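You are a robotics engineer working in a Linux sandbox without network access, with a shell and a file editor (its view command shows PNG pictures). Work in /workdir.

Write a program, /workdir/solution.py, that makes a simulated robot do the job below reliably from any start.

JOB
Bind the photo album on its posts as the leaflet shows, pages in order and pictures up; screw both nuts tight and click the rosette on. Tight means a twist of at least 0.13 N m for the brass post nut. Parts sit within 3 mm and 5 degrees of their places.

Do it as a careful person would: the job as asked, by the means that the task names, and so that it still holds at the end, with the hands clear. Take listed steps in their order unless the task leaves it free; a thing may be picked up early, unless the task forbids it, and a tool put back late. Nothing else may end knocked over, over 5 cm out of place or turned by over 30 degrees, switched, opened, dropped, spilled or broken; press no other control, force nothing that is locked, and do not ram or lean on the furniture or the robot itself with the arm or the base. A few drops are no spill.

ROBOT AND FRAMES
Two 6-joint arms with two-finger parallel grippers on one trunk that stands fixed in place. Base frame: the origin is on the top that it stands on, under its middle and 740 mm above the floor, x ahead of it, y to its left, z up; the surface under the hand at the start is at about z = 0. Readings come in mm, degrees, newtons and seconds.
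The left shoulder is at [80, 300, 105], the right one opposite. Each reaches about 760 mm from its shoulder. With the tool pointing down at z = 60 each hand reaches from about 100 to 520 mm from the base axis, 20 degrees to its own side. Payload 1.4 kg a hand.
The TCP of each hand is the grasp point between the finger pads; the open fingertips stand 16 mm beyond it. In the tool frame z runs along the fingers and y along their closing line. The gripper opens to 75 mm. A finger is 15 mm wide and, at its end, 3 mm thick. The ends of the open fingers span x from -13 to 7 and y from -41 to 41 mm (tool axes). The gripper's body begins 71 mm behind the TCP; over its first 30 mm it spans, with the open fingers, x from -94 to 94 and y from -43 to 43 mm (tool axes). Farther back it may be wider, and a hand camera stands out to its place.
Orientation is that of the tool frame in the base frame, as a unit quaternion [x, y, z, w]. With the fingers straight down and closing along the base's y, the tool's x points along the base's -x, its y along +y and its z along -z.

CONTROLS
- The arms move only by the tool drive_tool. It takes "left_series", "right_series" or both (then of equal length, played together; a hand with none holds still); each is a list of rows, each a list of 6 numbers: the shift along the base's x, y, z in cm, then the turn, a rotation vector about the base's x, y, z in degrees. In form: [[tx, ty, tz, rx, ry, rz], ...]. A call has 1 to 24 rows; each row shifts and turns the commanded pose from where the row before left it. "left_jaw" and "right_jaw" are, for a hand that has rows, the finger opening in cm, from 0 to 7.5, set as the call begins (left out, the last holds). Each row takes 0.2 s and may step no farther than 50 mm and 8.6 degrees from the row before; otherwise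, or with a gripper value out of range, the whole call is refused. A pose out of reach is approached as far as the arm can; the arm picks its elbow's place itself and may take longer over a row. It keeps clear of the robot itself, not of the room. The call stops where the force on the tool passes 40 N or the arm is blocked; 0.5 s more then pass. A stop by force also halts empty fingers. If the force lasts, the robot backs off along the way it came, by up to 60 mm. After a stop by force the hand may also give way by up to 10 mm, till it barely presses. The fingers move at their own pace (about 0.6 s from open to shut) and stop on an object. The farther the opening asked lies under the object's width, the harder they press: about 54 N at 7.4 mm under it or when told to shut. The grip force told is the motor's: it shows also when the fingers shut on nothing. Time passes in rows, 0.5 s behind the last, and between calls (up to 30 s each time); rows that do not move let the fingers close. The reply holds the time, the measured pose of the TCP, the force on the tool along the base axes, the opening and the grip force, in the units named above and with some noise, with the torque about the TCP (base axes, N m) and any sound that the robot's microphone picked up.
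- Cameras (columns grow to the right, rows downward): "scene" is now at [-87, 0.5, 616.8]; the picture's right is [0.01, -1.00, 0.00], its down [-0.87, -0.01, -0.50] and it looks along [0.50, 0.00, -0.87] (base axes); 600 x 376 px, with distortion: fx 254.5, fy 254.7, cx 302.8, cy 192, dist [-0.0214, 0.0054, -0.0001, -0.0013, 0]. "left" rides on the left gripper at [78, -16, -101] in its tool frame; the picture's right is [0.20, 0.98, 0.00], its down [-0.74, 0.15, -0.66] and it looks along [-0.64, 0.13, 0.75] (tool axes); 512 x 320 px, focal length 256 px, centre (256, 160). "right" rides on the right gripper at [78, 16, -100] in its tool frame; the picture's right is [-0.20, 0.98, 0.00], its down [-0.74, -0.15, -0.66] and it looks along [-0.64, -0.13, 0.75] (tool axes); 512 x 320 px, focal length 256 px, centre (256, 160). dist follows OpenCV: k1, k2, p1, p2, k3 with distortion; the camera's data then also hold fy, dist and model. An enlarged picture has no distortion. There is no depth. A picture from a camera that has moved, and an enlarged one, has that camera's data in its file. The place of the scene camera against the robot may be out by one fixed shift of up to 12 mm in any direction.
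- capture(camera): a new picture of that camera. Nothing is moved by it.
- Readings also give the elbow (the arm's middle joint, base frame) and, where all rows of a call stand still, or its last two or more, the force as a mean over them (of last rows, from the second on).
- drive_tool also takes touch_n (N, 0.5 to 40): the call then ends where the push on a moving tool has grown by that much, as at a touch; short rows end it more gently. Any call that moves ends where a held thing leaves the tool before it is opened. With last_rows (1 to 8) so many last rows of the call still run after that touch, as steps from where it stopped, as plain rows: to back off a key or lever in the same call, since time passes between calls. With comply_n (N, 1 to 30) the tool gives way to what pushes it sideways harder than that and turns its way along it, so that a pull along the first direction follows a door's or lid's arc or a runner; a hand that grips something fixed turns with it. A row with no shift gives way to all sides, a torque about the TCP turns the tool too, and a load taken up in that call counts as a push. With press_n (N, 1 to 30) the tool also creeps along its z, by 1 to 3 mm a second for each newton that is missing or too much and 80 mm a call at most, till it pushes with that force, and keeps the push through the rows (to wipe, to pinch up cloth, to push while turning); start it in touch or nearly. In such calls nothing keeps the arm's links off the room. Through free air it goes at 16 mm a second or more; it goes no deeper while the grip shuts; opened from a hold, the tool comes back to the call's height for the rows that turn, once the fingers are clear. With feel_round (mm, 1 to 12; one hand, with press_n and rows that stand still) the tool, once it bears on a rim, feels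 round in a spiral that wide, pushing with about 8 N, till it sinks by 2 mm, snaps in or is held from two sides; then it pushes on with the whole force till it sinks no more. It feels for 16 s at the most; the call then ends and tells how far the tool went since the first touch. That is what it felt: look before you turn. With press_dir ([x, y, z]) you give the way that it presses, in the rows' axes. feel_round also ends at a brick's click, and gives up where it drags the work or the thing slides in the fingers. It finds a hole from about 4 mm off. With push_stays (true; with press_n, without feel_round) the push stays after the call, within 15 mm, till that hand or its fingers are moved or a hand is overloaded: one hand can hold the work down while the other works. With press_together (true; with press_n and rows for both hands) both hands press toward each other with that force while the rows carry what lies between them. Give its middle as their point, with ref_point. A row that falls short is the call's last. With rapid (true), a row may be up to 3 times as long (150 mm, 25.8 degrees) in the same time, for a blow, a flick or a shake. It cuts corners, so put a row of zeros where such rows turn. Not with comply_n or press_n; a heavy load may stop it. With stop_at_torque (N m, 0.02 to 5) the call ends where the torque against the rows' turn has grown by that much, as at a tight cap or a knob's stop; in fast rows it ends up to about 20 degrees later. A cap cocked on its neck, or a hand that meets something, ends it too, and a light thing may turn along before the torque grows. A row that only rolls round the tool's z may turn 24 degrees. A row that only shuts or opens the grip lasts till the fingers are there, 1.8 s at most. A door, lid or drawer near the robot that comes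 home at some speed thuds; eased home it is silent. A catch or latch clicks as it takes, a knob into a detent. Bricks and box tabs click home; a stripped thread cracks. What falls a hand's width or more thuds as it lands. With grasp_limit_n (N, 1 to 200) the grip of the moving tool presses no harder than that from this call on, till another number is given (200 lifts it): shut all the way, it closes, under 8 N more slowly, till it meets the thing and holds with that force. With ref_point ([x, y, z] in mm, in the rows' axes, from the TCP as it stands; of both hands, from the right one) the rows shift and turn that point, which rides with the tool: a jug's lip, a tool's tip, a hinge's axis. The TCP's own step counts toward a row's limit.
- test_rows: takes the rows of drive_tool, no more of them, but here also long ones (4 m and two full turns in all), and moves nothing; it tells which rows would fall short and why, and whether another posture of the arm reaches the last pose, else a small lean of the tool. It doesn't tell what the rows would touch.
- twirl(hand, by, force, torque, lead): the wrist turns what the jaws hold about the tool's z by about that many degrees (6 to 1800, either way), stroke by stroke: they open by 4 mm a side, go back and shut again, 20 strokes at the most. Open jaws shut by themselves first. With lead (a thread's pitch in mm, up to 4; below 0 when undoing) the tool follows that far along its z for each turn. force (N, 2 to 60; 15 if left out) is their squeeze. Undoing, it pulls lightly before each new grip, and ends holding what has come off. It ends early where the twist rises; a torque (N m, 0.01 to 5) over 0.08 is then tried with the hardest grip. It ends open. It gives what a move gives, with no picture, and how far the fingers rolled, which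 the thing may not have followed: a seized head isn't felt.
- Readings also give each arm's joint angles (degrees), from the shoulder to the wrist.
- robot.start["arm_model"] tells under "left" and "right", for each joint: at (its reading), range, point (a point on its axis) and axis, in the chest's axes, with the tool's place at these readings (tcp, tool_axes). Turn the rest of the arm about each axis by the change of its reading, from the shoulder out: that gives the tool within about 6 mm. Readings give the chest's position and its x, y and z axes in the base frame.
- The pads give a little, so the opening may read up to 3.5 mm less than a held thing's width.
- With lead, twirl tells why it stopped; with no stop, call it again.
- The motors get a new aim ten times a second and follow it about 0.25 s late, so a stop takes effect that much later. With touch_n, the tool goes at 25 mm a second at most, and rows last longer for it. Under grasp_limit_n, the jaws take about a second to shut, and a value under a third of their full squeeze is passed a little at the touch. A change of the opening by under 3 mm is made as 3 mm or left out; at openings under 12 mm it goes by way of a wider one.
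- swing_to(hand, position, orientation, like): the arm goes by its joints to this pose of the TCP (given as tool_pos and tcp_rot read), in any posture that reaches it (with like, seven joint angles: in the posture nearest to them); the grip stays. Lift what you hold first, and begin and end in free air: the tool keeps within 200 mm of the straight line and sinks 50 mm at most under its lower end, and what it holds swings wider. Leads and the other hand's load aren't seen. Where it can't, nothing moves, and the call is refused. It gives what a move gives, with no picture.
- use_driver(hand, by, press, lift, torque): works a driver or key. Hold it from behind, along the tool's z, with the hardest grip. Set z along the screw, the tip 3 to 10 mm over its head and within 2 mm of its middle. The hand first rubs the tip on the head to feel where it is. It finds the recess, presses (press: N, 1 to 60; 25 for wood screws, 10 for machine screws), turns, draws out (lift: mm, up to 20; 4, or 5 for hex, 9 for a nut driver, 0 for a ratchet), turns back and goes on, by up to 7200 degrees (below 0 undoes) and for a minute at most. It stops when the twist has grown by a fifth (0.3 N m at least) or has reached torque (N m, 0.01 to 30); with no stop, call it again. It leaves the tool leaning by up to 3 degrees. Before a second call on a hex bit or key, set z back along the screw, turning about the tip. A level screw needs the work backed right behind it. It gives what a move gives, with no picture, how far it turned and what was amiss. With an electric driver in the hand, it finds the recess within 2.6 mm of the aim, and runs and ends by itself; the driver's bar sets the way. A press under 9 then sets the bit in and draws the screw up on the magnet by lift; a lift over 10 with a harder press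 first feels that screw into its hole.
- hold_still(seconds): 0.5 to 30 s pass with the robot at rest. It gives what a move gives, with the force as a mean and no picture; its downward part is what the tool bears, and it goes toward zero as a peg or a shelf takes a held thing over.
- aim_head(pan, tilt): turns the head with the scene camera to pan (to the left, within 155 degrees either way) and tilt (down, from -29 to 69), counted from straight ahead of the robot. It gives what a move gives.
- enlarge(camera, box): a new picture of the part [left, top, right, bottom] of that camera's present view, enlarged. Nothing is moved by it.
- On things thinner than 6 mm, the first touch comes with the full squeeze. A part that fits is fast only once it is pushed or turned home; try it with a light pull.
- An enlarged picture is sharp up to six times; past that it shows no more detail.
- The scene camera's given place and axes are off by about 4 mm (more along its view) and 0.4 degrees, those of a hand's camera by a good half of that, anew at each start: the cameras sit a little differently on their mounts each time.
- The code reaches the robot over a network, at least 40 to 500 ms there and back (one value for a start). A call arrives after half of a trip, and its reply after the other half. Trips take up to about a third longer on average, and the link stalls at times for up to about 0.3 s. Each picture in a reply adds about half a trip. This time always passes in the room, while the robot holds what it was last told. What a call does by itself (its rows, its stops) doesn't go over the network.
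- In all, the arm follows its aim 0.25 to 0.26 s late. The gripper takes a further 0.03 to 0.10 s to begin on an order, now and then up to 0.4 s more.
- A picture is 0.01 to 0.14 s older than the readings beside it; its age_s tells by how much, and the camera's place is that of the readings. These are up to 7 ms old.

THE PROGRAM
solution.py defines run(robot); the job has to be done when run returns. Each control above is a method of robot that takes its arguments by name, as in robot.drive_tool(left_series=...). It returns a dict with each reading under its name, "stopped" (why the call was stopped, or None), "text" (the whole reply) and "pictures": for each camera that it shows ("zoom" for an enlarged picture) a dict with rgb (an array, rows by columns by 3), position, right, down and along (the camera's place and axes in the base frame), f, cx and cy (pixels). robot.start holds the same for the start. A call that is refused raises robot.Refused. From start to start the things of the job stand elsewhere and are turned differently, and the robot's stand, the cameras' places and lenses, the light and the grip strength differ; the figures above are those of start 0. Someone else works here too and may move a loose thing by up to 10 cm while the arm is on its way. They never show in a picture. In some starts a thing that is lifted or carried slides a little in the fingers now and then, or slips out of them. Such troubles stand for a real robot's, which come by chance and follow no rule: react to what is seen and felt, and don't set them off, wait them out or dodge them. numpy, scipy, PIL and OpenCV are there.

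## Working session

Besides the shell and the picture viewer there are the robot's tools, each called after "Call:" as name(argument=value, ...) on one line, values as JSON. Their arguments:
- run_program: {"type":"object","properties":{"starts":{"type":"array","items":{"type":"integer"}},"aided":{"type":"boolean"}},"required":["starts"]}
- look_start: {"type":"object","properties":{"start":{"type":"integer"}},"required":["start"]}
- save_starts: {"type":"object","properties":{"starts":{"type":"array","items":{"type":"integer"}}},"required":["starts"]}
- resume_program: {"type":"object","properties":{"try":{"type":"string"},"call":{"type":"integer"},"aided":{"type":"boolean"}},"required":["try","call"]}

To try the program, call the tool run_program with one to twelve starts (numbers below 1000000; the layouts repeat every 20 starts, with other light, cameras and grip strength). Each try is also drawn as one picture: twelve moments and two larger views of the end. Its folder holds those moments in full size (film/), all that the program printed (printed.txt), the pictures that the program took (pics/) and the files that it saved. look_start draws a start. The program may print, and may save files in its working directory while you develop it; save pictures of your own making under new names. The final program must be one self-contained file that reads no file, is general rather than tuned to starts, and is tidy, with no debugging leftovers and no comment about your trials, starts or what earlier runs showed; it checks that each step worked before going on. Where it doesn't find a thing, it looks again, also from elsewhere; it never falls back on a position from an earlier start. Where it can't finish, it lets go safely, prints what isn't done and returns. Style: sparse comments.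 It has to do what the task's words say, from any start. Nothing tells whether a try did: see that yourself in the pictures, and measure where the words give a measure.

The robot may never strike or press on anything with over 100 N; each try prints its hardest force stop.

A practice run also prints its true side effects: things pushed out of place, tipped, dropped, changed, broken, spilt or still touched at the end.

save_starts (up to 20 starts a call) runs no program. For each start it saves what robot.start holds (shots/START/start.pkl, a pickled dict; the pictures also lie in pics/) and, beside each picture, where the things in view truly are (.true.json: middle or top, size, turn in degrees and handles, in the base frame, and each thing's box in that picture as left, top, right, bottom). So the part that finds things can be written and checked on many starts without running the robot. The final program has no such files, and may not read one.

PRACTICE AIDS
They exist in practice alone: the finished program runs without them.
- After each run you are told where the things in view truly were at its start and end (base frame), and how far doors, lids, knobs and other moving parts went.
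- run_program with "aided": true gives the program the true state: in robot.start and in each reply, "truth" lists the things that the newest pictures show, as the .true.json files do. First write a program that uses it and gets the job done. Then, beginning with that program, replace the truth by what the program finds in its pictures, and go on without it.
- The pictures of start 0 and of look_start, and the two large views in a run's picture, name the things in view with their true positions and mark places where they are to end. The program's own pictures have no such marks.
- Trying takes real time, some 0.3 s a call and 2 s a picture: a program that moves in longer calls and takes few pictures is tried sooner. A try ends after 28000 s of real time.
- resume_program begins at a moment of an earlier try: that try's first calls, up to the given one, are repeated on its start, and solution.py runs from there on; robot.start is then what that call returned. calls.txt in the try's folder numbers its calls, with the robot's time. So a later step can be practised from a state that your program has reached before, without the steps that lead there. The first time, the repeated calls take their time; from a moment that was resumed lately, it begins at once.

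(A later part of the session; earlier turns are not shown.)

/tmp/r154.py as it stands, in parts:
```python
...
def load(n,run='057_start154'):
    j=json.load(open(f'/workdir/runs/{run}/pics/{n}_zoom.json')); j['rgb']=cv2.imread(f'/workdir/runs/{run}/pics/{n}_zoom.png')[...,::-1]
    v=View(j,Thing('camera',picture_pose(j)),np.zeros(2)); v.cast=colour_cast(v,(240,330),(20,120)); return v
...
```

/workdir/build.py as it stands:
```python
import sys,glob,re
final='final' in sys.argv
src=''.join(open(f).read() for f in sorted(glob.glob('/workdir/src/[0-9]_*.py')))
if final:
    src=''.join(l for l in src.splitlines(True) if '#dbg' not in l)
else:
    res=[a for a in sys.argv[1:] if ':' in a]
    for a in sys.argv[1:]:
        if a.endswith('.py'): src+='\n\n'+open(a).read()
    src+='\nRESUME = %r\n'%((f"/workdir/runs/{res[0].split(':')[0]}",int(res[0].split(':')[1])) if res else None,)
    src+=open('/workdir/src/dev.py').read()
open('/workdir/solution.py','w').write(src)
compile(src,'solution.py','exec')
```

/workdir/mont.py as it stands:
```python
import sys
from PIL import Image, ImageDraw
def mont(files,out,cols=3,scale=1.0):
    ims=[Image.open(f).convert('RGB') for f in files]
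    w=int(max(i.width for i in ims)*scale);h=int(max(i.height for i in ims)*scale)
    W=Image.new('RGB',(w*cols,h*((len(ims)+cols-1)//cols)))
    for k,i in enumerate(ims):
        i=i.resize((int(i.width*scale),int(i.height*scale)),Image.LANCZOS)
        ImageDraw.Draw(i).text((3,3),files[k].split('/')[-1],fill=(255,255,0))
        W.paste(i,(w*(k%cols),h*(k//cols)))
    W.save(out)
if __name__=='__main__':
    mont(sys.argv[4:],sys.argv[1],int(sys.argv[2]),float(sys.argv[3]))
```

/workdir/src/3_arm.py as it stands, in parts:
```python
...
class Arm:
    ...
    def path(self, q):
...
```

Call:
run_program(starts=[200,202,203,204,205,207,208,210,213,214,216,218])

```text
start 200: the program ran to its end; ended at 1236 s after 953 calls; force stops 0; side effects: none; picture: runs/062_start200/film.png
truly, at the start (base frame, mm): blue album page middle [341.0, 282.0, 23.0], turned -90.0 degrees; brown spacer strip middle [255.0, -108.0, 21.0], turned -90.0 degrees; yellow album page middle [515.0, -108.0, 23.0], turned -90.0 degrees; brown spacer strip middle [305.0, -108.0, 21.0], turned -90.0 degrees; pink album page middle [515.0, 282.0, 23.0], turned -90.0 degrees; brown spacer strip middle [355.0, -108.0, 21.0], turned -90.0 degrees; green album page middle [254.0, 282.0, 23.0], turned -90.0 degrees; brown spacer strip middle [455.0, 87.0, 21.0], turned -90.0 degrees; orange album page middle [428.0, -108.0, 23.0], turned -90.0 degrees; brown spacer strip middle [505.0, 87.0, 21.0], turned -90.0 degrees; teal front cover middle [428.0, 282.0, 24.0], turned -90.0 degrees; brass post nut middle [187.0, 244.0, 10.0], turned -90.0 degrees; brass post nut middle [143.0, 143.0, 7.0], turned 139.0 degrees; red rosette stud middle [239.0, 66.0, 15.0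], turned -153.0 degrees; letter e block middle [418.0, -282.0, 21.0], turned -93.0 degrees; heart block middle [344.0, -282.0, 21.0], turned -89.0 degrees
truly, at the end (base frame, mm): blue album page middle [350.0, 88.0, 17.0], turned -90.0 degrees; brown spacer strip middle [369.0, 88.0, 19.0], turned -90.0 degrees; yellow album page middle [350.0, 87.0, 24.0], turned -90.0 degrees; pink album page middle [350.0, 88.0, 31.0], turned -90.0 degrees; green album page middle [350.0, 88.0, 38.0], turned -90.0 degrees; brown spacer strip middle [370.0, 88.0, 40.0], turned -90.0 degrees; orange album page middle [350.0, 88.0, 45.0], turned -90.0 degrees; brown spacer strip middle [370.0, 88.0, 47.0], turned -90.0 degrees; teal front cover middle [350.0, 89.0, 54.0], turned -90.0 degrees; brass post nut middle [370.0, 138.0, 61.0], turned -175.0 degrees; brass post nut middle [370.0, 38.0, 61.0], turned 28.0 degrees; red rosette stud middle [342.0, 89.0, 60.0], turned 44.0 degrees; letter o block middle [270.0, -357.0, 21.0], turned -96.0 degrees; red ribbon spool middle [254.0, 439.0, 32.0], turned 0.0 degrees; letter t block middle [344.0, -357.0, 21.0], turned -87.0 degrees; letter k block middle [270.0, -282.0, 21.0], turned -85.0 degrees
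The album is bound.

start 202: the program ran to its end; ended at 1162 s after 912 calls; force stops 0; side effects: none; picture: runs/062_start202/film.png
truly, at the start (base frame, mm): blue album page middle [341.0, 282.0, 23.0], turned -90.0 degrees; brown spacer strip middle [255.0, -108.0, 21.0], turned -90.0 degrees; yellow album page middle [515.0, -108.0, 23.0], turned -90.0 degrees; brown spacer strip middle [305.0, -108.0, 21.0], turned -90.0 degrees; pink album page middle [515.0, 282.0, 23.0], turned -90.0 degrees; brown spacer strip middle [355.0, -108.0, 21.0], turned -90.0 degrees; green album page middle [254.0, 282.0, 23.0], turned -90.0 degrees; brown spacer strip middle [455.0, 87.0, 21.0], turned -90.0 degrees; orange album page middle [428.0, -108.0, 23.0], turned -90.0 degrees; brown spacer strip middle [505.0, 87.0, 21.0], turned -90.0 degrees; teal front cover middle [428.0, 282.0, 24.0], turned -90.0 degrees; brass post nut middle [136.0, 124.0, 7.0], turned -26.0 degrees; brass post nut middle [273.0, 5.0, 16.0], turned 86.0 degrees; red rosette stud middle [217.0, 64.0, 15.0], turned 91.0 degrees; letter e block middle [418.0, -282.0, 21.0], turned -93.0 degrees; heart block middle [344.0, -282.0, 21.0], turned -89.0 degrees
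truly, at the end (base frame, mm): blue album page middle [351.0, 87.0, 17.0], turned -91.0 degrees; yellow album page middle [351.0, 87.0, 24.0], turned -91.0 degrees; pink album page middle [351.0, 87.0, 31.0], turned -90.0 degrees; green album page middle [350.0, 87.0, 38.0], turned -90.0 degrees; brown spacer strip middle [371.0, 88.0, 40.0], turned -90.0 degrees; orange album page middle [351.0, 88.0, 45.0], turned -90.0 degrees; brown spacer strip middle [371.0, 88.0, 47.0], turned -90.0 degrees; teal front cover middle [350.0, 87.0, 54.0], turned -91.0 degrees; brass post nut middle [370.0, 37.0, 61.0], turned -102.0 degrees; brass post nut middle [371.0, 137.0, 61.0], turned 71.0 degrees; red rosette stud middle [342.0, 87.0, 60.0], turned 133.0 degrees; letter o block middle [270.0, -357.0, 21.0], turned -96.0 degrees; red ribbon spool middle [254.0, 439.0, 32.0], turned 0.0 degrees; letter t block middle [344.0, -357.0, 21.0], turned -87.0 degrees; letter k block middle [270.0, -282.0, 21.0], turned -85.0 degrees; pink ribbon spool middle [254.0, 495.0, 32.0], turned 0.0 degrees
The album is bound.

start 203: the program ran to its end; ended at 1446 s after 1136 calls; force stops 0; side effects: none; picture: runs/062_start203/film.png
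truly, at the start (base frame, mm): blue album page middle [341.0, 282.0, 23.0], turned -90.0 degrees; brown spacer strip middle [255.0, -108.0, 21.0], turned -90.0 degrees; yellow album page middle [515.0, -108.0, 23.0], turned -90.0 degrees; brown spacer strip middle [305.0, -108.0, 21.0], turned -90.0 degrees; pink album page middle [515.0, 282.0, 23.0], turned -90.0 degrees; brown spacer strip middle [355.0, -108.0, 21.0], turned -90.0 degrees; green album page middle [254.0, 282.0, 23.0], turned -90.0 degrees; brown spacer strip middle [455.0, 87.0, 21.0], turned -90.0 degrees; orange album page middle [428.0, -108.0, 23.0], turned -90.0 degrees; brown spacer strip middle [505.0, 87.0, 21.0], turned -90.0 degrees; teal front cover middle [428.0, 282.0, 24.0], turned -90.0 degrees; brass post nut middle [217.0, 35.0, 16.0], turned -146.0 degrees; brass post nut middle [218.0, -8.0, 16.0], turned 121.0 degrees; red rosette stud middle [132.0, 161.0, 6.0], turned 73.0 degrees; letter e block middle [418.0, -282.0, 21.0], turned -93.0 degrees; heart block middle [344.0, -282.0, 21.0], turned -89.0 degrees
truly, at the end (base frame, mm): blue album page middle [351.0, 88.0, 17.0], turned -90.0 degrees; brown spacer strip middle [371.0, 88.0, 19.0], turned -90.0 degrees; yellow album page middle [350.0, 87.0, 24.0], turned -90.0 degrees; brown spacer strip middle [370.0, 87.0, 26.0], turned -90.0 degrees; pink album page middle [351.0, 89.0, 31.0], turned -90.0 degrees; brown spacer strip middle [371.0, 88.0, 33.0], turned -90.0 degrees; green album page middle [351.0, 88.0, 38.0], turned -90.0 degrees; brown spacer strip middle [371.0, 88.0, 40.0], turned -90.0 degrees; orange album page middle [351.0, 88.0, 45.0], turned -90.0 degrees; brown spacer strip middle [371.0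, 88.0, 47.0], turned -90.0 degrees; teal front cover middle [351.0, 89.0, 54.0], turned -90.0 degrees; brass post nut middle [371.0, 138.0, 61.0], turned -101.0 degrees; brass post nut middle [370.0, 38.0, 61.0], turned 128.0 degrees; red rosette stud middle [343.0, 89.0, 60.0], turned 8.0 degrees; letter o block middle [270.0, -357.0, 21.0], turned -96.0 degrees; red ribbon spool middle [254.0, 439.0, 32.0], turned 0.0 degrees
Trouble with the second nut: the nut part slipped out of the fingers.
Trouble with the rosette: the rosette has not clicked on.
Trouble with the rosette: the rosette has not clicked on.
Trouble with the rosette: the fingers do not find the rosette on its stud.
The album is bound.

start 204: the program ran to its end; ended at 1754 s after 990 calls; force stops 0; side effects: none; picture: runs/062_start204/film.png
truly, at the start (base frame, mm): blue album page middle [341.0, 282.0, 23.0], turned -90.0 degrees; brown spacer strip middle [255.0, -108.0, 21.0], turned -90.0 degrees; yellow album page middle [515.0, -108.0, 23.0], turned -90.0 degrees; brown spacer strip middle [305.0, -108.0, 21.0], turned -90.0 degrees; pink album page middle [515.0, 282.0, 23.0], turned -90.0 degrees; brown spacer strip middle [355.0, -108.0, 21.0], turned -90.0 degrees; green album page middle [254.0, 282.0, 23.0], turned -90.0 degrees; brown spacer strip middle [455.0, 87.0, 21.0], turned -90.0 degrees; orange album page middle [428.0, -108.0, 23.0], turned -90.0 degrees; brown spacer strip middle [505.0, 87.0, 21.0], turned -90.0 degrees; teal front cover middle [428.0, 282.0, 24.0], turned -90.0 degrees; brass post nut middle [139.0, -68.0, 7.0], turned -41.0 degrees; brass post nut middle [202.0, -13.0, 16.0], turned 118.0 degrees; red rosette stud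 middle [195.0, 83.0, 13.0], turned 104.0 degrees; letter e block middle [418.0, -282.0, 21.0], turned -93.0 degrees; heart block middle [344.0, -282.0, 21.0], turned -89.0 degrees
truly, at the end (base frame, mm): blue album page middle [350.0, 87.0, 17.0], turned -91.0 degrees; yellow album page middle [350.0, 88.0, 24.0], turned -91.0 degrees; pink album page middle [350.0, 89.0, 31.0], turned -91.0 degrees; green album page middle [350.0, 89.0, 38.0], turned -90.0 degrees; brown spacer strip middle [370.0, 88.0, 40.0], turned -90.0 degrees; orange album page middle [350.0, 88.0, 45.0], turned -90.0 degrees; brown spacer strip middle [370.0, 88.0, 47.0], turned -90.0 degrees; teal front cover middle [350.0, 88.0, 54.0], turned -90.0 degrees; brass post nut middle [370.0, 38.0, 61.0], turned 146.0 degrees; brass post nut middle [371.0, 138.0, 61.0], turned 146.0 degrees; red rosette stud middle [342.0, 88.0, 60.0], turned -135.0 degrees; letter o block middle [270.0, -357.0, 21.0], turned -96.0 degrees; red ribbon spool middle [254.0, 439.0, 32.0], turned 0.0 degrees; letter t block middle [344.0, -357.0, 21.0], turned -87.0 degrees; letter k block middle [270.0, -282.0, 21.0], turned -85.0 degrees; pink ribbon spool middle [254.0, 495.0, 32.0], turned 0.0 degrees
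The album is bound.

start 205: the program ran to its end; ended at 1412 s after 897 calls; force stops 0; side effects: none; picture: runs/062_start205/film.png
truly, at the start (base frame, mm): blue album page middle [341.0, 282.0, 23.0], turned -90.0 degrees; brown spacer strip middle [255.0, -108.0, 21.0], turned -90.0 degrees; yellow album page middle [515.0, -108.0, 23.0], turned -90.0 degrees; brown spacer strip middle [305.0, -108.0, 21.0], turned -90.0 degrees; pink album page middle [515.0, 282.0, 23.0], turned -90.0 degrees; brown spacer strip middle [355.0, -108.0, 21.0], turned -90.0 degrees; green album page middle [254.0, 282.0, 23.0], turned -90.0 degrees; brown spacer strip middle [455.0, 87.0, 21.0], turned -90.0 degrees; orange album page middle [428.0, -108.0, 23.0], turned -90.0 degrees; brown spacer strip middle [505.0, 87.0, 21.0], turned -90.0 degrees; teal front cover middle [428.0, 282.0, 24.0], turned -90.0 degrees; brass post nut middle [123.0, -18.0, 7.0], turned 163.0 degrees; brass post nut middle [147.0, 60.0, 7.0], turned 19.0 degrees; red rosette stud middle [236.0, 22.0, 15.0], turned 78.0 degrees; letter e block middle [418.0, -282.0, 21.0], turned -93.0 degrees; heart block middle [344.0, -282.0, 21.0], turned -89.0 degrees
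truly, at the end (base frame, mm): blue album page middle [350.0, 88.0, 17.0], turned -91.0 degrees; yellow album page middle [350.0, 88.0, 24.0], turned -91.0 degrees; pink album page middle [350.0, 88.0, 31.0], turned -90.0 degrees; green album page middle [350.0, 88.0, 38.0], turned -91.0 degrees; brown spacer strip middle [370.0, 87.0, 40.0], turned -90.0 degrees; orange album page middle [350.0, 88.0, 45.0], turned -90.0 degrees; brown spacer strip middle [371.0, 87.0, 47.0], turned -90.0 degrees; teal front cover middle [350.0, 88.0, 54.0], turned -90.0 degrees; brass post nut middle [370.0, 38.0, 61.0], turned -20.0 degrees; brass post nut middle [370.0, 138.0, 61.0], turned 13.0 degrees; red rosette stud middle [342.0, 88.0, 60.0], turned 135.0 degrees; letter o block middle [270.0, -357.0, 21.0], turned -96.0 degrees; red ribbon spool middle [254.0, 439.0, 32.0], turned 0.0 degrees; letter t block middle [344.0, -357.0, 21.0], turned -87.0 degrees; letter k block middle [270.0, -282.0, 21.0], turned -85.0 degrees; pink ribbon spool middle [254.0, 495.0, 32.0], turned 0.0 degrees
The album is bound.

start 207: the program ran to its end; ended at 1170 s after 894 calls; force stops 0; side effects: none; picture: runs/062_start207/film.png
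truly, at the start (base frame, mm): blue album page middle [341.0, 282.0, 23.0], turned -90.0 degrees; brown spacer strip middle [255.0, -108.0, 21.0], turned -90.0 degrees; yellow album page middle [515.0, -108.0, 23.0], turned -90.0 degrees; brown spacer strip middle [305.0, -108.0, 21.0], turned -90.0 degrees; pink album page middle [515.0, 282.0, 23.0], turned -90.0 degrees; brown spacer strip middle [355.0, -108.0, 21.0], turned -90.0 degrees; green album page middle [254.0, 282.0, 23.0], turned -90.0 degrees; brown spacer strip middle [455.0, 87.0, 21.0], turned -90.0 degrees; orange album page middle [428.0, -108.0, 23.0], turned -90.0 degrees; brown spacer strip middle [505.0, 87.0, 21.0], turned -90.0 degrees; teal front cover middle [428.0, 282.0, 24.0], turned -90.0 degrees; brass post nut middle [233.0, 161.0, 16.0], turned 57.0 degrees; brass post nut middle [102.0, 176.0, 7.0], turned 30.0 degrees; red rosette stud middle [116.0, 55.0, 6.0], turned -49.0 degrees; letter e block middle [418.0, -282.0, 21.0], turned -93.0 degrees; heart block middle [344.0, -282.0, 21.0], turned -89.0 degrees
truly, at the end (base frame, mm): blue album page middle [350.0, 88.0, 17.0], turned -91.0 degrees; yellow album page middle [351.0, 88.0, 24.0], turned -91.0 degrees; pink album page middle [351.0, 88.0, 31.0], turned -90.0 degrees; green album page middle [350.0, 88.0, 38.0], turned -90.0 degrees; brown spacer strip middle [371.0, 88.0, 40.0], turned -90.0 degrees; orange album page middle [350.0, 87.0, 45.0], turned -90.0 degrees; brown spacer strip middle [370.0, 88.0, 47.0], turned -90.0 degrees; teal front cover middle [350.0, 87.0, 54.0], turned -90.0 degrees; brass post nut middle [371.0, 138.0, 61.0], turned -47.0 degrees; brass post nut middle [370.0, 38.0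, 61.0], turned -73.0 degrees; red rosette stud middle [342.0, 88.0, 60.0], turned -136.0 degrees; letter o block middle [270.0, -357.0, 21.0], turned -96.0 degrees; red ribbon spool middle [254.0, 439.0, 32.0], turned 0.0 degrees; letter t block middle [344.0, -357.0, 21.0], turned -87.0 degrees; letter k block middle [270.0, -282.0, 21.0], turned -85.0 degrees; pink ribbon spool middle [254.0, 495.0, 32.0], turned 0.0 degrees
The album is bound.

start 208: the program ran to its end; ended at 1135 s after 905 calls; force stops 0; side effects: none; picture: runs/062_start208/film.png
truly, at the start (base frame, mm): blue album page middle [291.0, 332.0, 23.0], turned -90.0 degrees; brown spacer strip middle [205.0, -58.0, 21.0], turned -90.0 degrees; yellow album page middle [465.0, -58.0, 23.0], turned -90.0 degrees; brown spacer strip middle [255.0, -58.0, 21.0], turned -90.0 degrees; pink album page middle [465.0, 332.0, 23.0], turned -90.0 degrees; brown spacer strip middle [305.0, -58.0, 21.0], turned -90.0 degrees; green album page middle [204.0, 332.0, 23.0], turned -90.0 degrees; brown spacer strip middle [405.0, 137.0, 21.0], turned -90.0 degrees; orange album page middle [378.0, -58.0, 23.0], turned -90.0 degrees; brown spacer strip middle [455.0, 137.0, 21.0], turned -90.0 degrees; teal front cover middle [378.0, 332.0, 24.0], turned -90.0 degrees; brass post nut middle [235.0, 187.0, 16.0], turned 126.0 degrees; brass post nut middle [98.0, 20.0, 7.0], turned 13.0 degrees; red rosette stud middle [151.0, 46.0, 15.0], turned -76.0 degrees; letter w block middle [368.0, -307.0, 21.0], turned -91.0 degrees; letter n block middle [442.0, -307.0, 21.0], turned -95.0 degrees
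truly, at the end (base frame, mm): blue album page middle [300.0, 138.0, 17.0], turned -91.0 degrees; yellow album page middle [300.0, 139.0, 24.0], turned -91.0 degrees; pink album page middle [300.0, 138.0, 31.0], turned -91.0 degrees; green album page middle [300.0, 139.0, 38.0], turned -91.0 degrees; brown spacer strip middle [320.0, 138.0, 40.0], turned -91.0 degrees; orange album page middle [300.0, 138.0, 45.0], turned -90.0 degrees; brown spacer strip middle [320.0, 138.0, 47.0], turned -91.0 degrees; teal front cover middle [300.0, 138.0, 54.0], turned -91.0 degrees; brass post nut middle [321.0, 188.0, 61.0], turned 93.0 degrees; brass post nut middle [320.0, 88.0, 61.0], turned -162.0 degrees; red rosette stud middle [292.0, 138.0, 60.0], turned -13.0 degrees; letter t block middle [294.0, -307.0, 21.0], turned -87.0 degrees; letter o block middle [220.0, -307.0, 21.0], turned -96.0 degrees; iron chase middle [300.0, -467.0, 17.0], turned -90.0 degrees; letter w block middle [368.0, -307.0, 21.0], turned -91.0 degrees; red ribbon spool middle [204.0, 489.0, 32.0], turned 0.0 degrees
The album is bound.

start 210: the program ran to its end; ended at 1475 s after 1329 calls; force stops 0; side effects: none; picture: runs/062_start210/film.png
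truly, at the start (base frame, mm): blue album page middle [341.0, 482.0, 23.0], turned -90.0 degrees; brown spacer strip middle [255.0, 92.0, 21.0], turned -90.0 degrees; yellow album page middle [515.0, 92.0, 23.0], turned -90.0 degrees; brown spacer strip middle [305.0, 92.0, 21.0], turned -90.0 degrees; pink album page middle [515.0, 482.0, 23.0], turned -90.0 degrees; brown spacer strip middle [355.0, 92.0, 21.0], turned -90.0 degrees; green album page middle [254.0, 482.0, 23.0], turned -90.0 degrees; brown spacer strip middle [455.0, 287.0, 21.0], turned -90.0 degrees; orange album page middle [428.0, 92.0, 23.0], turned -90.0 degrees; brown spacer strip middle [505.0, 287.0, 21.0], turned -90.0 degrees; teal front cover middle [428.0, 482.0, 24.0], turned -90.0 degrees; brass post nut middle [74.0, 446.0, 7.0], turned -21.0 degrees; brass post nut middle [298.0, 345.0, 16.0], turned -178.0 degrees; red rosette stud middle [291.0, 289.0, 15.0], turned 30.0 degrees; iron chase middle [350.0, -317.0, 17.0], turned -90.0 degrees; green project board middle [380.0, -317.0, 9.0], turned -90.0 degrees
truly, at the end (base frame, mm): blue album page middle [348.0, 304.0, 20.0], turned -88.0 degrees; yellow album page middle [349.0, 305.0, 27.0], turned -88.0 degrees; pink album page middle [348.0, 303.0, 34.0], turned -88.0 degrees; green album page middle [349.0, 303.0, 41.0], turned -88.0 degrees; orange album page middle [349.0, 304.0, 48.0], turned -88.0 degrees; teal front cover middle [349.0, 303.0, 57.0], turned -88.0 degrees; brass post nut middle [72.0, 444.0, 7.0], turned -29.0 degrees; brass post nut middle [371.0, 254.0, 61.0], turned 28.0 degrees; red rosette stud middle [291.0, 289.0, 15.0], turned 30.0 degrees; iron chase middle [350.0, -317.0, 17.0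], turned -90.0 degrees; teal back cover middle [349.0, 304.0, 39.0], turned -88.0 degrees; green project board middle [380.0, -317.0, 9.0], turned -90.0 degrees; grey project board middle [380.0, 287.0, 10.0], turned -90.0 degrees; wooden spacing bar middle [485.0, -317.0, 23.0], turned -90.0 degrees; letter o block middle [270.0, -157.0, 21.0], turned -96.0 degrees; letter t block middle [344.0, -157.0, 21.0], turned -87.0 degrees
Trouble with the cover part: no cover part is to be seen.
Trouble with the second nut: the nut does not go on.
Trouble with the second nut: the album is not in sight.
Trouble with the second nut: the nut is not seen in the fingers.
Trouble with the second nut: the nut is not seen in the fingers.
Trouble with the second nut: the nut was not got into the fingers.
Trouble with the second nut: the nut was not got into the fingers.
Not done: the second nut, the rosette.

start 213: the program ran to its end; ended at 1331 s after 894 calls; force stops 0; side effects: none; picture: runs/062_start213/film.png
truly, at the start (base frame, mm): blue album page middle [341.0, 282.0, 23.0], turned -90.0 degrees; brown spacer strip middle [255.0, -108.0, 21.0], turned -90.0 degrees; yellow album page middle [515.0, -108.0, 23.0], turned -90.0 degrees; brown spacer strip middle [305.0, -108.0, 21.0], turned -90.0 degrees; pink album page middle [515.0, 282.0, 23.0], turned -90.0 degrees; brown spacer strip middle [355.0, -108.0, 21.0], turned -90.0 degrees; green album page middle [254.0, 282.0, 23.0], turned -90.0 degrees; brown spacer strip middle [455.0, 87.0, 21.0], turned -90.0 degrees; orange album page middle [428.0, -108.0, 23.0], turned -90.0 degrees; brown spacer strip middle [505.0, 87.0, 21.0], turned -90.0 degrees; teal front cover middle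 [428.0, 282.0, 24.0], turned -90.0 degrees; brass post nut middle [272.0, 76.0, 16.0], turned 33.0 degrees; brass post nut middle [177.0, 243.0, 7.0], turned -30.0 degrees; red rosette stud middle [75.0, -105.0, 6.0], turned 173.0 degrees; letter e block middle [418.0, -282.0, 21.0], turned -93.0 degrees; heart block middle [344.0, -282.0, 21.0], turned -89.0 degrees
truly, at the end (base frame, mm): blue album page middle [350.0, 88.0, 17.0], turned -90.0 degrees; yellow album page middle [350.0, 87.0, 24.0], turned -91.0 degrees; pink album page middle [350.0, 88.0, 31.0], turned -90.0 degrees; green album page middle [350.0, 88.0, 38.0], turned -90.0 degrees; brown spacer strip middle [370.0, 88.0, 40.0], turned -90.0 degrees; orange album page middle [350.0, 88.0, 45.0], turned -90.0 degrees; brown spacer strip middle [370.0, 88.0, 47.0], turned -90.0 degrees; teal front cover middle [351.0, 88.0, 54.0], turned -90.0 degrees; brass post nut middle [370.0, 38.0, 61.0], turned 28.0 degrees; brass post nut middle [371.0, 138.0, 61.0], turned 170.0 degrees; red rosette stud middle [343.0, 88.0, 60.0], turned 45.0 degrees; letter o block middle [270.0, -357.0, 21.0], turned -96.0 degrees; red ribbon spool middle [254.0, 439.0, 32.0], turned 0.0 degrees; letter t block middle [344.0, -357.0, 21.0], turned -87.0 degrees; letter k block middle [270.0, -282.0, 21.0], turned -85.0 degrees; pink ribbon spool middle [254.0, 495.0, 32.0], turned 0.0 degrees
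The album is bound.

start 214: the program ran to its end; ended at 1337 s after 1011 calls; force stops 0; side effects: none; picture: runs/062_start214/film.png
truly, at the start (base frame, mm): blue album page middle [341.0, 332.0, 23.0], turned -90.0 degrees; brown spacer strip middle [255.0, -58.0, 21.0], turned -90.0 degrees; yellow album page middle [515.0, -58.0, 23.0], turned -90.0 degrees; brown spacer strip middle [305.0, -58.0, 21.0], turned -90.0 degrees; pink album page middle [515.0, 332.0, 23.0], turned -90.0 degrees; brown spacer strip middle [355.0, -58.0, 21.0], turned -90.0 degrees; green album page middle [254.0, 332.0, 23.0], turned -90.0 degrees; brown spacer strip middle [455.0, 137.0, 21.0], turned -90.0 degrees; orange album page middle [428.0, -58.0, 23.0], turned -90.0 degrees; brown spacer strip middle [505.0, 137.0, 21.0], turned -90.0 degrees; teal front cover middle [428.0, 332.0, 24.0], turned -90.0 degrees; brass post nut middle [168.0, 292.0, 7.0], turned 41.0 degrees; brass post nut middle [250.0, 234.0, 16.0], turned -1.0 degrees; red rosette stud middle [115.0, 108.0, 6.0], turned 70.0 degrees; letter w block middle [418.0, -307.0, 21.0], turned -91.0 degrees; letter t block middle [344.0, -307.0, 21.0], turned -87.0 degrees
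truly, at the end (base frame, mm): blue album page middle [350.0, 137.0, 17.0], turned -91.0 degrees; brown spacer strip middle [370.0, 137.0, 19.0], turned -91.0 degrees; yellow album page middle [350.0, 138.0, 24.0], turned -91.0 degrees; brown spacer strip middle [370.0, 137.0, 26.0], turned -91.0 degrees; pink album page middle [350.0, 137.0, 31.0], turned -91.0 degrees; brown spacer strip middle [370.0, 138.0, 33.0], turned -90.0 degrees; green album page middle [350.0, 137.0, 38.0], turned -90.0 degrees; brown spacer strip middle [370.0, 137.0, 40.0], turned -90.0 degrees; orange album page middle [350.0, 138.0, 45.0], turned -90.0 degrees; brown spacer strip middle [370.0, 138.0, 47.0], turned -90.0 degrees; teal front cover middle [350.0, 138.0, 54.0], turned -90.0 degrees; brass post nut middle [370.0, 88.0, 61.0], turned -90.0 degrees; brass post nut middle [370.0, 188.0, 61.0], turned -164.0 degrees; red rosette stud middle [342.0, 138.0, 60.0], turned 108.0 degrees; letter o block middle [270.0, -307.0, 21.0], turned -96.0 degrees; letter t block middle [344.0, -307.0, 21.0], turned -87.0 degrees
The album is bound.

start 216: the program ran to its end; ended at 1272 s after 938 calls; force stops 0; side effects: none; picture: runs/062_start216/film.png
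truly, at the start (base frame, mm): blue album page middle [341.0, 282.0, 23.0], turned -90.0 degrees; brown spacer strip middle [255.0, -108.0, 21.0], turned -90.0 degrees; yellow album page middle [515.0, -108.0, 23.0], turned -90.0 degrees; brown spacer strip middle [305.0, -108.0, 21.0], turned -90.0 degrees; pink album page middle [515.0, 282.0, 23.0], turned -90.0 degrees; brown spacer strip middle [355.0, -108.0, 21.0], turned -90.0 degrees; green album page middle [254.0, 282.0, 23.0], turned -90.0 degrees; brown spacer strip middle [455.0, 87.0, 21.0], turned -90.0 degrees; orange album page middle [428.0, -108.0, 23.0], turned -90.0 degrees; brown spacer strip middle [505.0, 87.0, 21.0], turned -90.0 degrees; teal front cover middle [428.0, 282.0, 24.0], turned -90.0 degrees; brass post nut middle [405.0, 99.0, 16.0], turned 71.0 degrees; brass post nut middle [201.0, 14.0, 16.0], turned 161.0 degrees; red rosette stud middle [82.0, 62.0, 6.0], turned -62.0 degrees; letter e block middle [418.0, -282.0, 21.0], turned -93.0 degrees; heart block middle [344.0, -282.0, 21.0], turned -89.0 degrees
truly, at the end (base frame, mm): blue album page middle [349.0, 88.0, 17.0], turned -91.0 degrees; yellow album page middle [350.0, 88.0, 24.0], turned -91.0 degrees; pink album page middle [350.0, 88.0, 31.0], turned -91.0 degrees; green album page middle [350.0, 88.0, 38.0], turned -90.0 degrees; brown spacer strip middle [370.0, 88.0, 40.0], turned -90.0 degrees; orange album page middle [350.0, 88.0, 45.0], turned -90.0 degrees; brown spacer strip middle [370.0, 88.0, 47.0], turned -91.0 degrees; teal front cover middle [350.0, 88.0, 54.0], turned -90.0 degrees; brass post nut middle [370.0, 138.0, 61.0], turned -116.0 degrees; brass post nut middle [370.0, 38.0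, 61.0], turned 167.0 degrees; red rosette stud middle [342.0, 88.0, 60.0], turned -104.0 degrees; letter o block middle [270.0, -357.0, 21.0], turned -96.0 degrees; red ribbon spool middle [254.0, 439.0, 32.0], turned 0.0 degrees; letter t block middle [344.0, -357.0, 21.0], turned -87.0 degrees; letter k block middle [270.0, -282.0, 21.0], turned -85.0 degrees; pink ribbon spool middle [254.0, 495.0, 32.0], turned 0.0 degrees
The album is bound.

start 218: the program ran to its end; ended at 1363 s after 1103 calls; force stops 0; side effects: none; picture: runs/062_start218/film.png
truly, at the start (base frame, mm): blue album page middle [341.0, 382.0, 23.0], turned -90.0 degrees; brown spacer strip middle [255.0, -8.0, 21.0], turned -90.0 degrees; yellow album page middle [515.0, -8.0, 23.0], turned -90.0 degrees; brown spacer strip middle [305.0, -8.0, 21.0], turned -90.0 degrees; pink album page middle [515.0, 382.0, 23.0], turned -90.0 degrees; brown spacer strip middle [355.0, -8.0, 21.0], turned -90.0 degrees; green album page middle [254.0, 382.0, 23.0], turned -90.0 degrees; brown spacer strip middle [455.0, 187.0, 21.0], turned -90.0 degrees; orange album page middle [428.0, -8.0, 23.0], turned -90.0 degrees; brown spacer strip middle [505.0, 187.0, 21.0], turned -90.0 degrees; teal front cover middle [428.0, 382.0, 24.0], turned -90.0 degrees; brass post nut middle [150.0, 266.0, 7.0], turned -58.0 degrees; brass post nut middle [156.0, -12.0, 7.0], turned 51.0 degrees; letter w block middle [418.0, -257.0, 21.0], turned -91.0 degrees; letter t block middle [344.0, -257.0, 21.0], turned -87.0 degrees; letter n block middle [492.0, -257.0, 21.0], turned -95.0 degrees
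truly, at the end (base frame, mm): blue album page middle [350.0, 188.0, 17.0], turned -91.0 degrees; yellow album page middle [350.0, 188.0, 24.0], turned -91.0 degrees; pink album page middle [350.0, 188.0, 31.0], turned -91.0 degrees; green album page middle [350.0, 188.0, 38.0], turned -90.0 degrees; brown spacer strip middle [370.0, 188.0, 40.0], turned -91.0 degrees; orange album page middle [350.0, 189.0, 45.0], turned -91.0 degrees; brown spacer strip middle [370.0, 188.0, 47.0], turned -90.0 degrees; teal front cover middle [350.0, 188.0, 54.0], turned -91.0 degrees; brass post nut middle [370.0, 238.0, 61.0], turned 122.0 degrees; brass post nut middle [370.0, 138.0, 61.0], turned -138.0 degrees; red rosette stud middle [342.0, 188.0, 60.0], turned -138.0 degrees; iron chase middle [350.0, -417.0, 17.0], turned -90.0 degrees; letter o block middle [270.0, -257.0, 21.0], turned -96.0 degrees; green project board middle [380.0, -417.0, 9.0], turned -90.0 degrees; letter t block middle [344.0, -257.0, 21.0], turned -87.0 degrees; red ribbon spool middle [254.0, 539.0, 32.0], turned 0.0 degrees
The album is bound.
```

```bash
cd /workdir; awk '$2>600 && $2<1100' runs/062_start210/calls.txt | awk '{printf "%s:%d:%s ", $1,$2,substr($4,1,2)}' | cut -c1-4200; echo; python3 - <<'EOF'
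import glob,os
fs=sorted(glob.glob('/workdir/runs/062_start210/pics/*.png'),key=lambda f:int(os.path.basename(f).split('_')[0]))
print(len(fs), [os.path.basename(f) for f in fs[-3:]])
EOF
cat runs/062_start210/pics/$(ls runs/062_start210/pics | grep zoom.json | head -1)
```

```text
575:600:dr 576:605:dr 577:607:dr 578:610:dr 579:610:en 580:610:en 581:614:dr 582:617:dr 583:619:ho 584:619:ca 585:621:dr 586:626:dr 587:626:ca 588:627:dr 589:627:ca 590:629:dr 591:630:dr 592:632:dr 593:633:dr 594:634:dr 595:636:dr 596:636:ca 597:636:en 598:636:en 599:638:dr 600:639:en 601:639:en 602:640:dr 603:641:en 604:641:en 605:642:dr 606:642:en 607:642:en 608:644:dr 609:644:en 610:644:en 611:645:dr 612:645:en 613:645:en 614:647:dr 615:647:en 616:647:en 617:649:dr 618:649:en 619:649:en 620:655:dr 621:655:en 622:655:en 623:660:dr 624:660:en 625:661:en 626:662:ho 627:662:en 628:662:en 629:667:dr 630:667:en 631:668:en 632:669:dr 633:669:en 634:669:en 635:675:dr 636:675:en 637:675:en 638:677:dr 639:677:en 640:677:en 641:682:dr 642:682:en 643:683:en 644:684:ho 645:684:en 646:684:en 647:685:dr 648:686:en 649:686:en 650:691:dr 651:691:en 652:691:en 653:693:ho 654:693:en 655:693:en 656:694:dr 657:694:en 658:695:en 659:700:dr 660:700:en 661:700:en 662:702:dr 663:702:en 664:702:en 665:707:dr 666:708:en 667:708:en 668:709:dr 669:710:dr 670:712:dr 671:713:dr 672:713:en 673:714:en 674:716:dr 675:719:dr 676:719:te 677:720:te 678:724:dr 679:725:dr 680:725:en 681:730:dr 682:731:dr 683:732:dr 684:734:dr 685:735:dr 686:737:dr 687:737:en 688:737:te 689:741:dr 690:741:ca 691:742:dr 692:744:dr 693:745:dr 694:746:dr 695:747:ho 696:749:dr 697:753:dr 698:754:en 699:754:en 700:758:te 701:762:dr 702:762:en 703:764:dr 704:765:en 705:767:dr 706:768:dr 707:769:dr 708:771:dr 709:773:dr 710:774:dr 711:774:en 712:774:te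 713:777:dr 714:781:dr 715:782:ho 716:782:ca 717:782:en 718:782:en 719:782:te 720:784:dr 721:784:en 722:785:en 723:787:dr 724:787:en 725:787:en 726:788:dr 727:788:en 728:788:en 729:790:dr 730:790:en 731:790:en 732:791:dr 733:791:en 734:792:en 735:793:dr 736:793:en 737:793:en 738:794:dr 739:794:en 740:795:en 741:796:dr 742:798:dr 743:798:en 744:799:dr 745:801:dr 746:805:dr 747:806:dr 748:809:dr 749:810:dr 750:812:dr 751:816:dr 752:817:dr 753:819:dr 754:820:dr 755:822:dr 756:826:dr 757:827:dr 758:827:en 759:830:dr 760:832:dr 761:836:dr 762:837:dr 763:840:dr 764:841:dr 765:843:dr 766:846:dr 767:848:dr 768:850:dr 769:852:dr 770:856:dr 771:857:dr 772:857:en 773:860:dr 774:861:dr 775:862:dr 776:864:dr 777:868:dr 778:869:dr 779:871:dr 780:873:dr 781:877:dr 782:878:dr 783:880:dr 784:881:dr 785:882:dr 786:884:dr 787:888:dr 788:889:dr 789:889:en 790:892:dr 791:893:dr 792:895:dr 793:899:dr 794:900:dr 795:902:dr 796:904:dr 797:908:dr 798:910:dr 799:912:dr 800:913:dr 801:915:dr 802:919:dr 803:920:dr 804:921:dr 805:921:en 806:922:dr 807:923:dr 808:924:dr 809:926:dr 810:930:dr 811:931:dr 812:932:dr 813:932:en 814:934:dr 815:938:dr 816:939:dr 817:941:dr 818:941:en 819:942:dr 820:943:dr 821:944:dr 822:945:dr 823:946:dr 824:948:dr 825:949:dr 826:949:en 827:952:dr 828:953:dr 829:955:dr 830:958:dr 831:958:en 832:958:en 833:958:en 834:959:en 835:959:en 836:962:dr 837:964:dr 838:964:en 839:964:en 840:965:en 841:965:en 842:965:en 843:966:en 844:968:dr 845:971:dr 846:975:dr 847:975:ca 848:980:dr 849:982:dr 850:982:ca 851:985:dr 852:985:ca 853:985:en 854:991:te 855:991:te 856:991:te 857:991:te 858:995:dr 859:995:en 860:998:dr 861:998:en 862:1001:dr 863:1002:dr 864:1003:dr 865:1005:dr 866:1007:dr 867:1008:dr 868:1008:en 869:1012:dr 870:1016:dr 871:1020:dr 872:1021:ho 873:1021:ca 874:1021:en 875:1021:en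 876:1021:te 877:1023:dr 878:1023:en 879:1023:en 880:1025:dr 881:1025:en 882:1026:en 883:1027:dr 884:1027:en 885:1027:en 886:1028:dr 887:1029:en 888:1029:en 889:1030:dr 890:1030:en 891:1030:en 892:1032:dr 893:1032:en 894:1032:en 895:1033:dr 896:1033:en 897:1033:en 898:1035:dr 899:1035:en 900:1035:en 901:1036:dr 902:1036:en 903:1037:en 904:1038:dr 905:1038:en 906:1038:en 907:1040:dr 908:1040:en 909:1040:en 910:1041:dr 911:1041:en 912:1042:en 913:1043:dr 914:1043:en 915:1043:en 916:1044:dr 917:1044:en 918:1045:en 919:1046:dr 920:1046:en 921:1046:en 922:1047:dr 923:1048:en 924:1048:en 925:1049:dr 926:1049:en 927:1050:en 928:1051:dr 929:1051:en 930:1051:en 931:1053:dr 932:1053:en 933:1053:en 934:1055:dr 935:1055:en 936:1055:en 937:1056:dr 938:1056:en 939:1057:en 940:1058:dr 941:1058:en 942:1058:en 943:1060:dr 944:1060:en 945:1060:en 946:1062:dr 947:1062:en 948:1062:en

661 ['1383_zoom.png', '1384_zoom.png', '1387_zoom.png']
{"position": [-82.1, 16.7, 623.8], "right": [0.2092, -0.9779, 0.0], "down": [-0.8007, -0.1713, -0.5741], "along": [0.5614, 0.1201, -0.8188], "f": 423.6, "cx": 317.6, "cy": 165.7, "age_s": 0.107}
```

View /workdir/runs/062_start210/film.png

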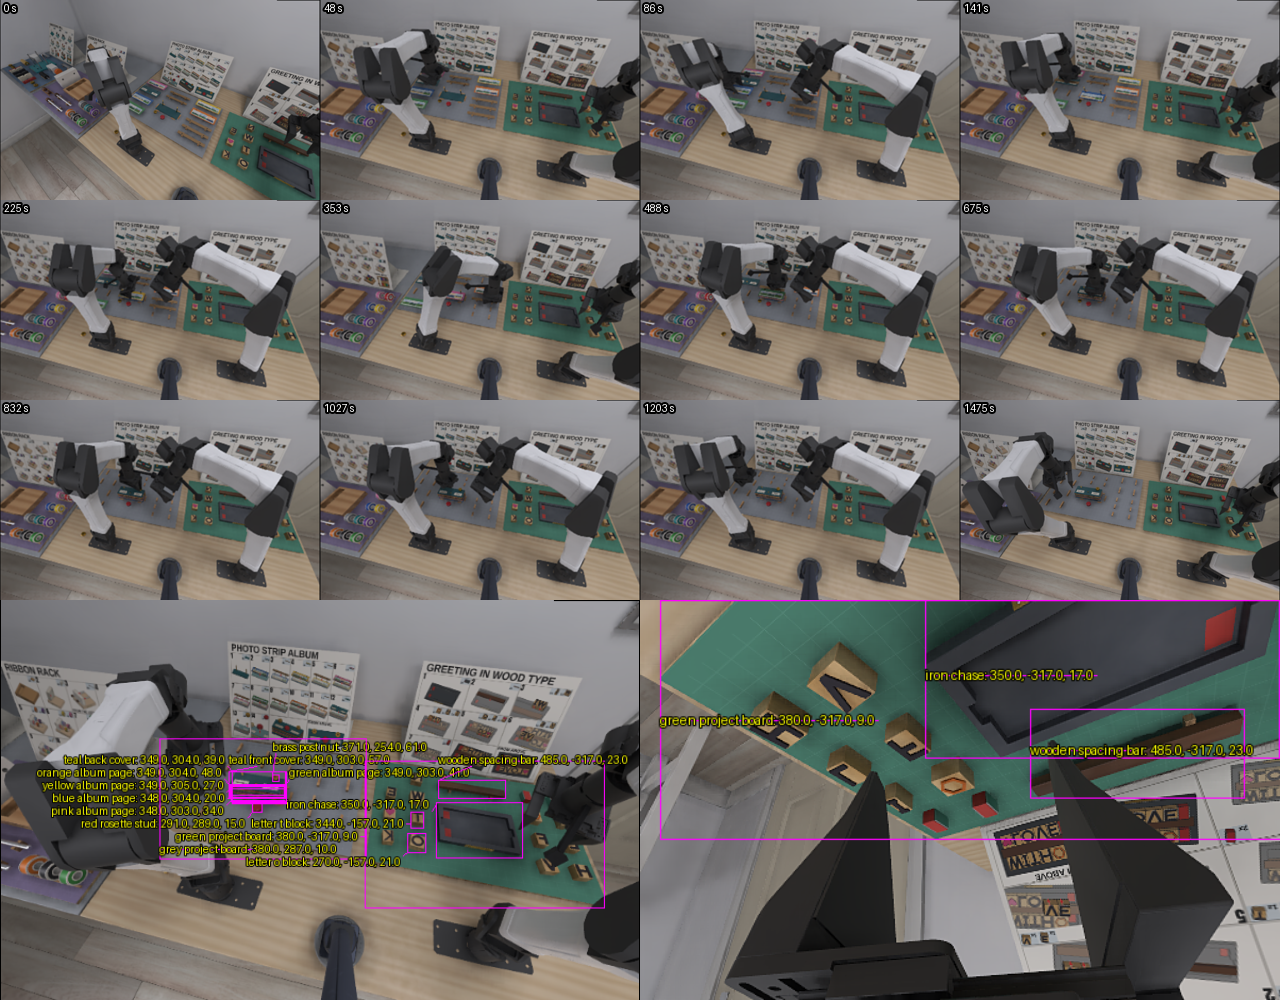

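```bash
cd /workdir; cat > /tmp/lp.py <<'EOF'
import sys,glob,os,json
run,a,b=sys.argv[1],int(sys.argv[2]),int(sys.argv[3])
out=[]
for f in sorted(glob.glob(f'/workdir/runs/{run}/pics/*.json'),key=lambda f:int(os.path.basename(f).split('_')[0])):
    n=int(os.path.basename(f).split('_')[0])
    if a<=n<=b and 'true' not in f:
        p=json.load(open(f))['position']
        out.append(f"{n}{os.path.basename(f).split('_')[1][0]}"+('H' if p[2]>550 else f"({p[0]:.0f},{p[1]:.0f},{p[2]:.0f})"))
print(' '.join(out))
EOF
python3 /tmp/lp.py 062_start210 640 1030 | cut -c1-3600
```

```text
643l(341,505,199) 644zH 645z(248,-57,226) 648zH 649z(248,-57,226) 651zH 652z(248,-57,226) 654zH 655z(249,-57,226) 657zH 658z(249,-57,226) 660zH 661z(249,-57,226) 663zH 664z(249,-57,226) 666zH 667z(249,-57,226) 669zH 670z(249,-57,226) 672zH 673z(249,-57,226) 675zH 676z(249,-57,226) 678zH 679z(249,-57,226) 681zH 682z(249,-57,226) 685zH 686z(249,-57,226) 688zH 689z(249,-57,226) 691zH 692z(249,-57,226) 694zH 695z(249,-57,226) 697zH 698z(249,-57,226) 700zH 701z(249,-57,226) 703zH 704z(249,-57,226) 706zH 707z(249,-57,226) 709zH 710z(249,-57,226) 712zH 713z(249,-57,226) 715zH 716z(249,-57,226) 722zH 723z(249,-57,226) 730z(178,327,101) 737z(182,328,148) 740l(247,307,149) 749zH 750zH 753z(252,267,202) 755z(255,261,156) 762z(255,259,202) 767r(249,-56,227) 768zH 769z(249,-56,227) 772z(381,308,201) 773z(249,-56,227) 775z(381,310,187) 776z(249,-56,227) 778z(380,310,186) 779z(249,-56,227) 782z(381,311,187) 783z(249,-56,227) 785z(381,311,182) 786z(249,-56,227) 788z(380,311,179) 789z(249,-56,227) 791z(381,310,178) 792z(249,-56,227) 795z(375,160,168) 810z(249,-56,227) 825z(249,-56,227) 843z(249,-56,227) 859z(342,162,171) 868z(343,163,171) 873z(340,162,170) 881z(249,-56,227) 886zH 887zH 888zH 889zH 890zH 893zH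 894zH 895zH 896zH 897zH 898zH 903l(335,273,245) 906l(201,502,249) 908l(-42,512,251) 909z(-43,512,251) 915z(112,363,200) 917z(113,367,147) 924z(113,369,200) 929r(248,-56,227) 930zH 931z(248,-56,227) 934z(384,409,197) 935z(248,-56,227) 937z(380,410,185) 938z(248,-56,227) 941z(380,412,185) 942z(248,-56,227) 944z(382,412,186) 945z(248,-56,227) 947z(383,411,186) 948z(248,-56,227) 950z(382,410,184) 951z(248,-56,227) 953z(382,410,185) 954z(248,-56,227) 956z(381,410,182) 957z(248,-56,227) 959z(381,410,183) 960z(248,-56,227) 962z(382,409,184) 963z(248,-56,227) 965z(381,409,185) 966z(248,-56,227) 968z(379,410,182) 969z(248,-56,227) 971z(380,410,182) 972z(248,-56,227) 974z(379,410,181) 975z(248,-56,227) 977z(379,410,180) 978z(248,-56,227) 980z(380,411,180) 981z(248,-56,227) 983z(382,410,177) 984z(248,-56,227) 986z(381,409,178) 987z(248,-56,227) 989z(380,408,180) 990z(248,-56,226) 992z(380,406,183) 993z(248,-56,227) 995z(379,408,183) 996z(248,-56,227) 998z(380,408,183) 999z(248,-56,227) 1001z(380,409,181) 1002z(248,-56,227) 1004z(380,409,180) 1005z(248,-56,227) 1016r(250,-53,228) 1017zH 1018z(250,-53,228)
```

```bash
cd /workdir; P=runs/062_start210/pics; python3 mont.py /tmp/m.png 4 0.62 $(for n in 644 645 722 723 768 769 792 810 843 881 930 931 935 960 984 1005; do echo $P/${n}_zoom.png; done)
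```

```text
(no output)
```

View /tmp/m.png

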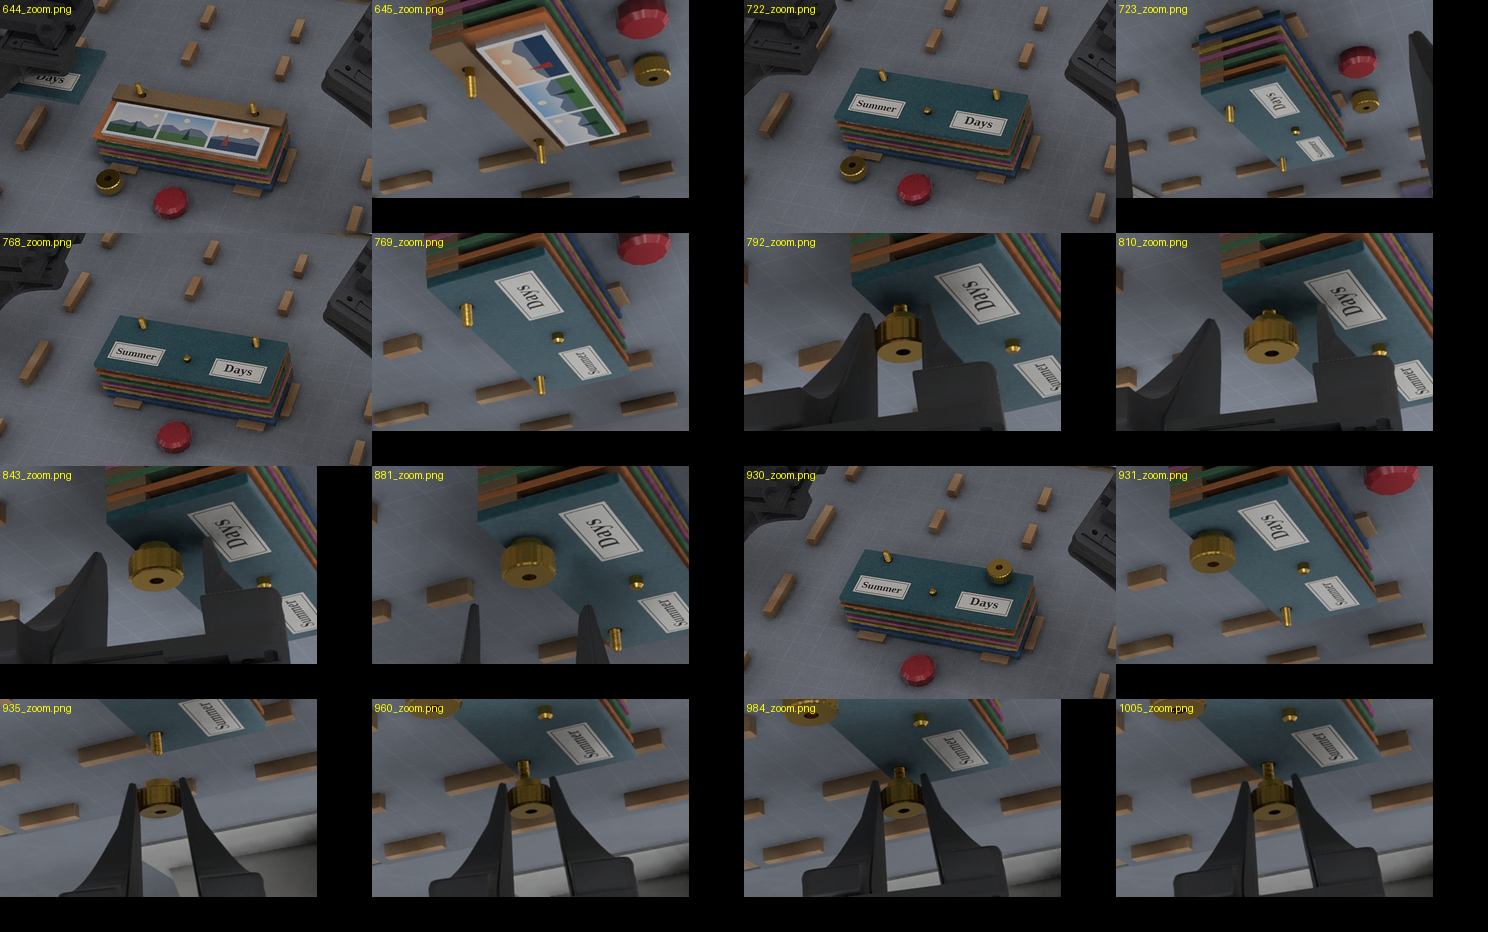

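```bash
cd /workdir; P=runs/062_start210/pics; python3 mont.py /tmp/m.png 3 0.8 $(for n in 934 959 983 1004 1017 1018; do echo $P/${n}_zoom.png; done); awk '$1>=946 && $1<=965' runs/062_start210/calls.txt | awk '{printf "%s:%d:%s ", $1,$2,substr($4,1,2)}'; python3 build.py; cat /tmp/show.py | head -20; grep -n "def \|class " src/dev.py | head -30
```

```text
946:1062:dr 947:1062:en 948:1062:en 949:1064:dr 950:1065:ho 951:1066:ho 952:1067:dr 953:1069:dr 954:1072:dr 955:1072:te 956:1074:dr 957:1078:dr 958:1079:ho 959:1079:ca 960:1079:en 961:1079:en 962:1080:ho 963:1081:ho 964:1083:dr 965:1086:dr import pickle,sys,numpy as np
c=pickle.load(open(f'/workdir/runs/{sys.argv[1]}/rec.pkl','rb'))
side=sys.argv[4] if len(sys.argv)>4 else 'left'
for n in range(int(sys.argv[2]),int(sys.argv[3])+1):
    x=c[n]
    if x is None: continue
    r=x[2]
    if side+'_tool_pos' in r:
        rows=np.array(x[1].get(side+'_series',[[0]*6]))
        print(n,x[0],'sum',(rows.sum(0)[:3]*10).round(1),'pos',r[side+'_tool_pos'],'F',r[side+'_force'],'gap',r[side+'_finger_gap'],'q',r[side+'_joint angles'])
    else: print(n,x[0])
10:class _P(pickle.Pickler):
11:    def persistent_id(self, o):
16:def patch(job):
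23:class Dbg:
29:    def log(self, *a):
30:        def r(x):
35:    def save(self, job):
40:    def load(self, robot):
48:    def truth(self, robot, word):
52:    def reply(self, arm, r):
57:    def fit(self, fit, views, things):
80:def _i(self, *a):
85:class Recorder:
86:    def __init__(self, robot, old=None, upto=0):
92:    def __getattr__(self, name):
93:        def call(**kw):
117:def run(robot):
```

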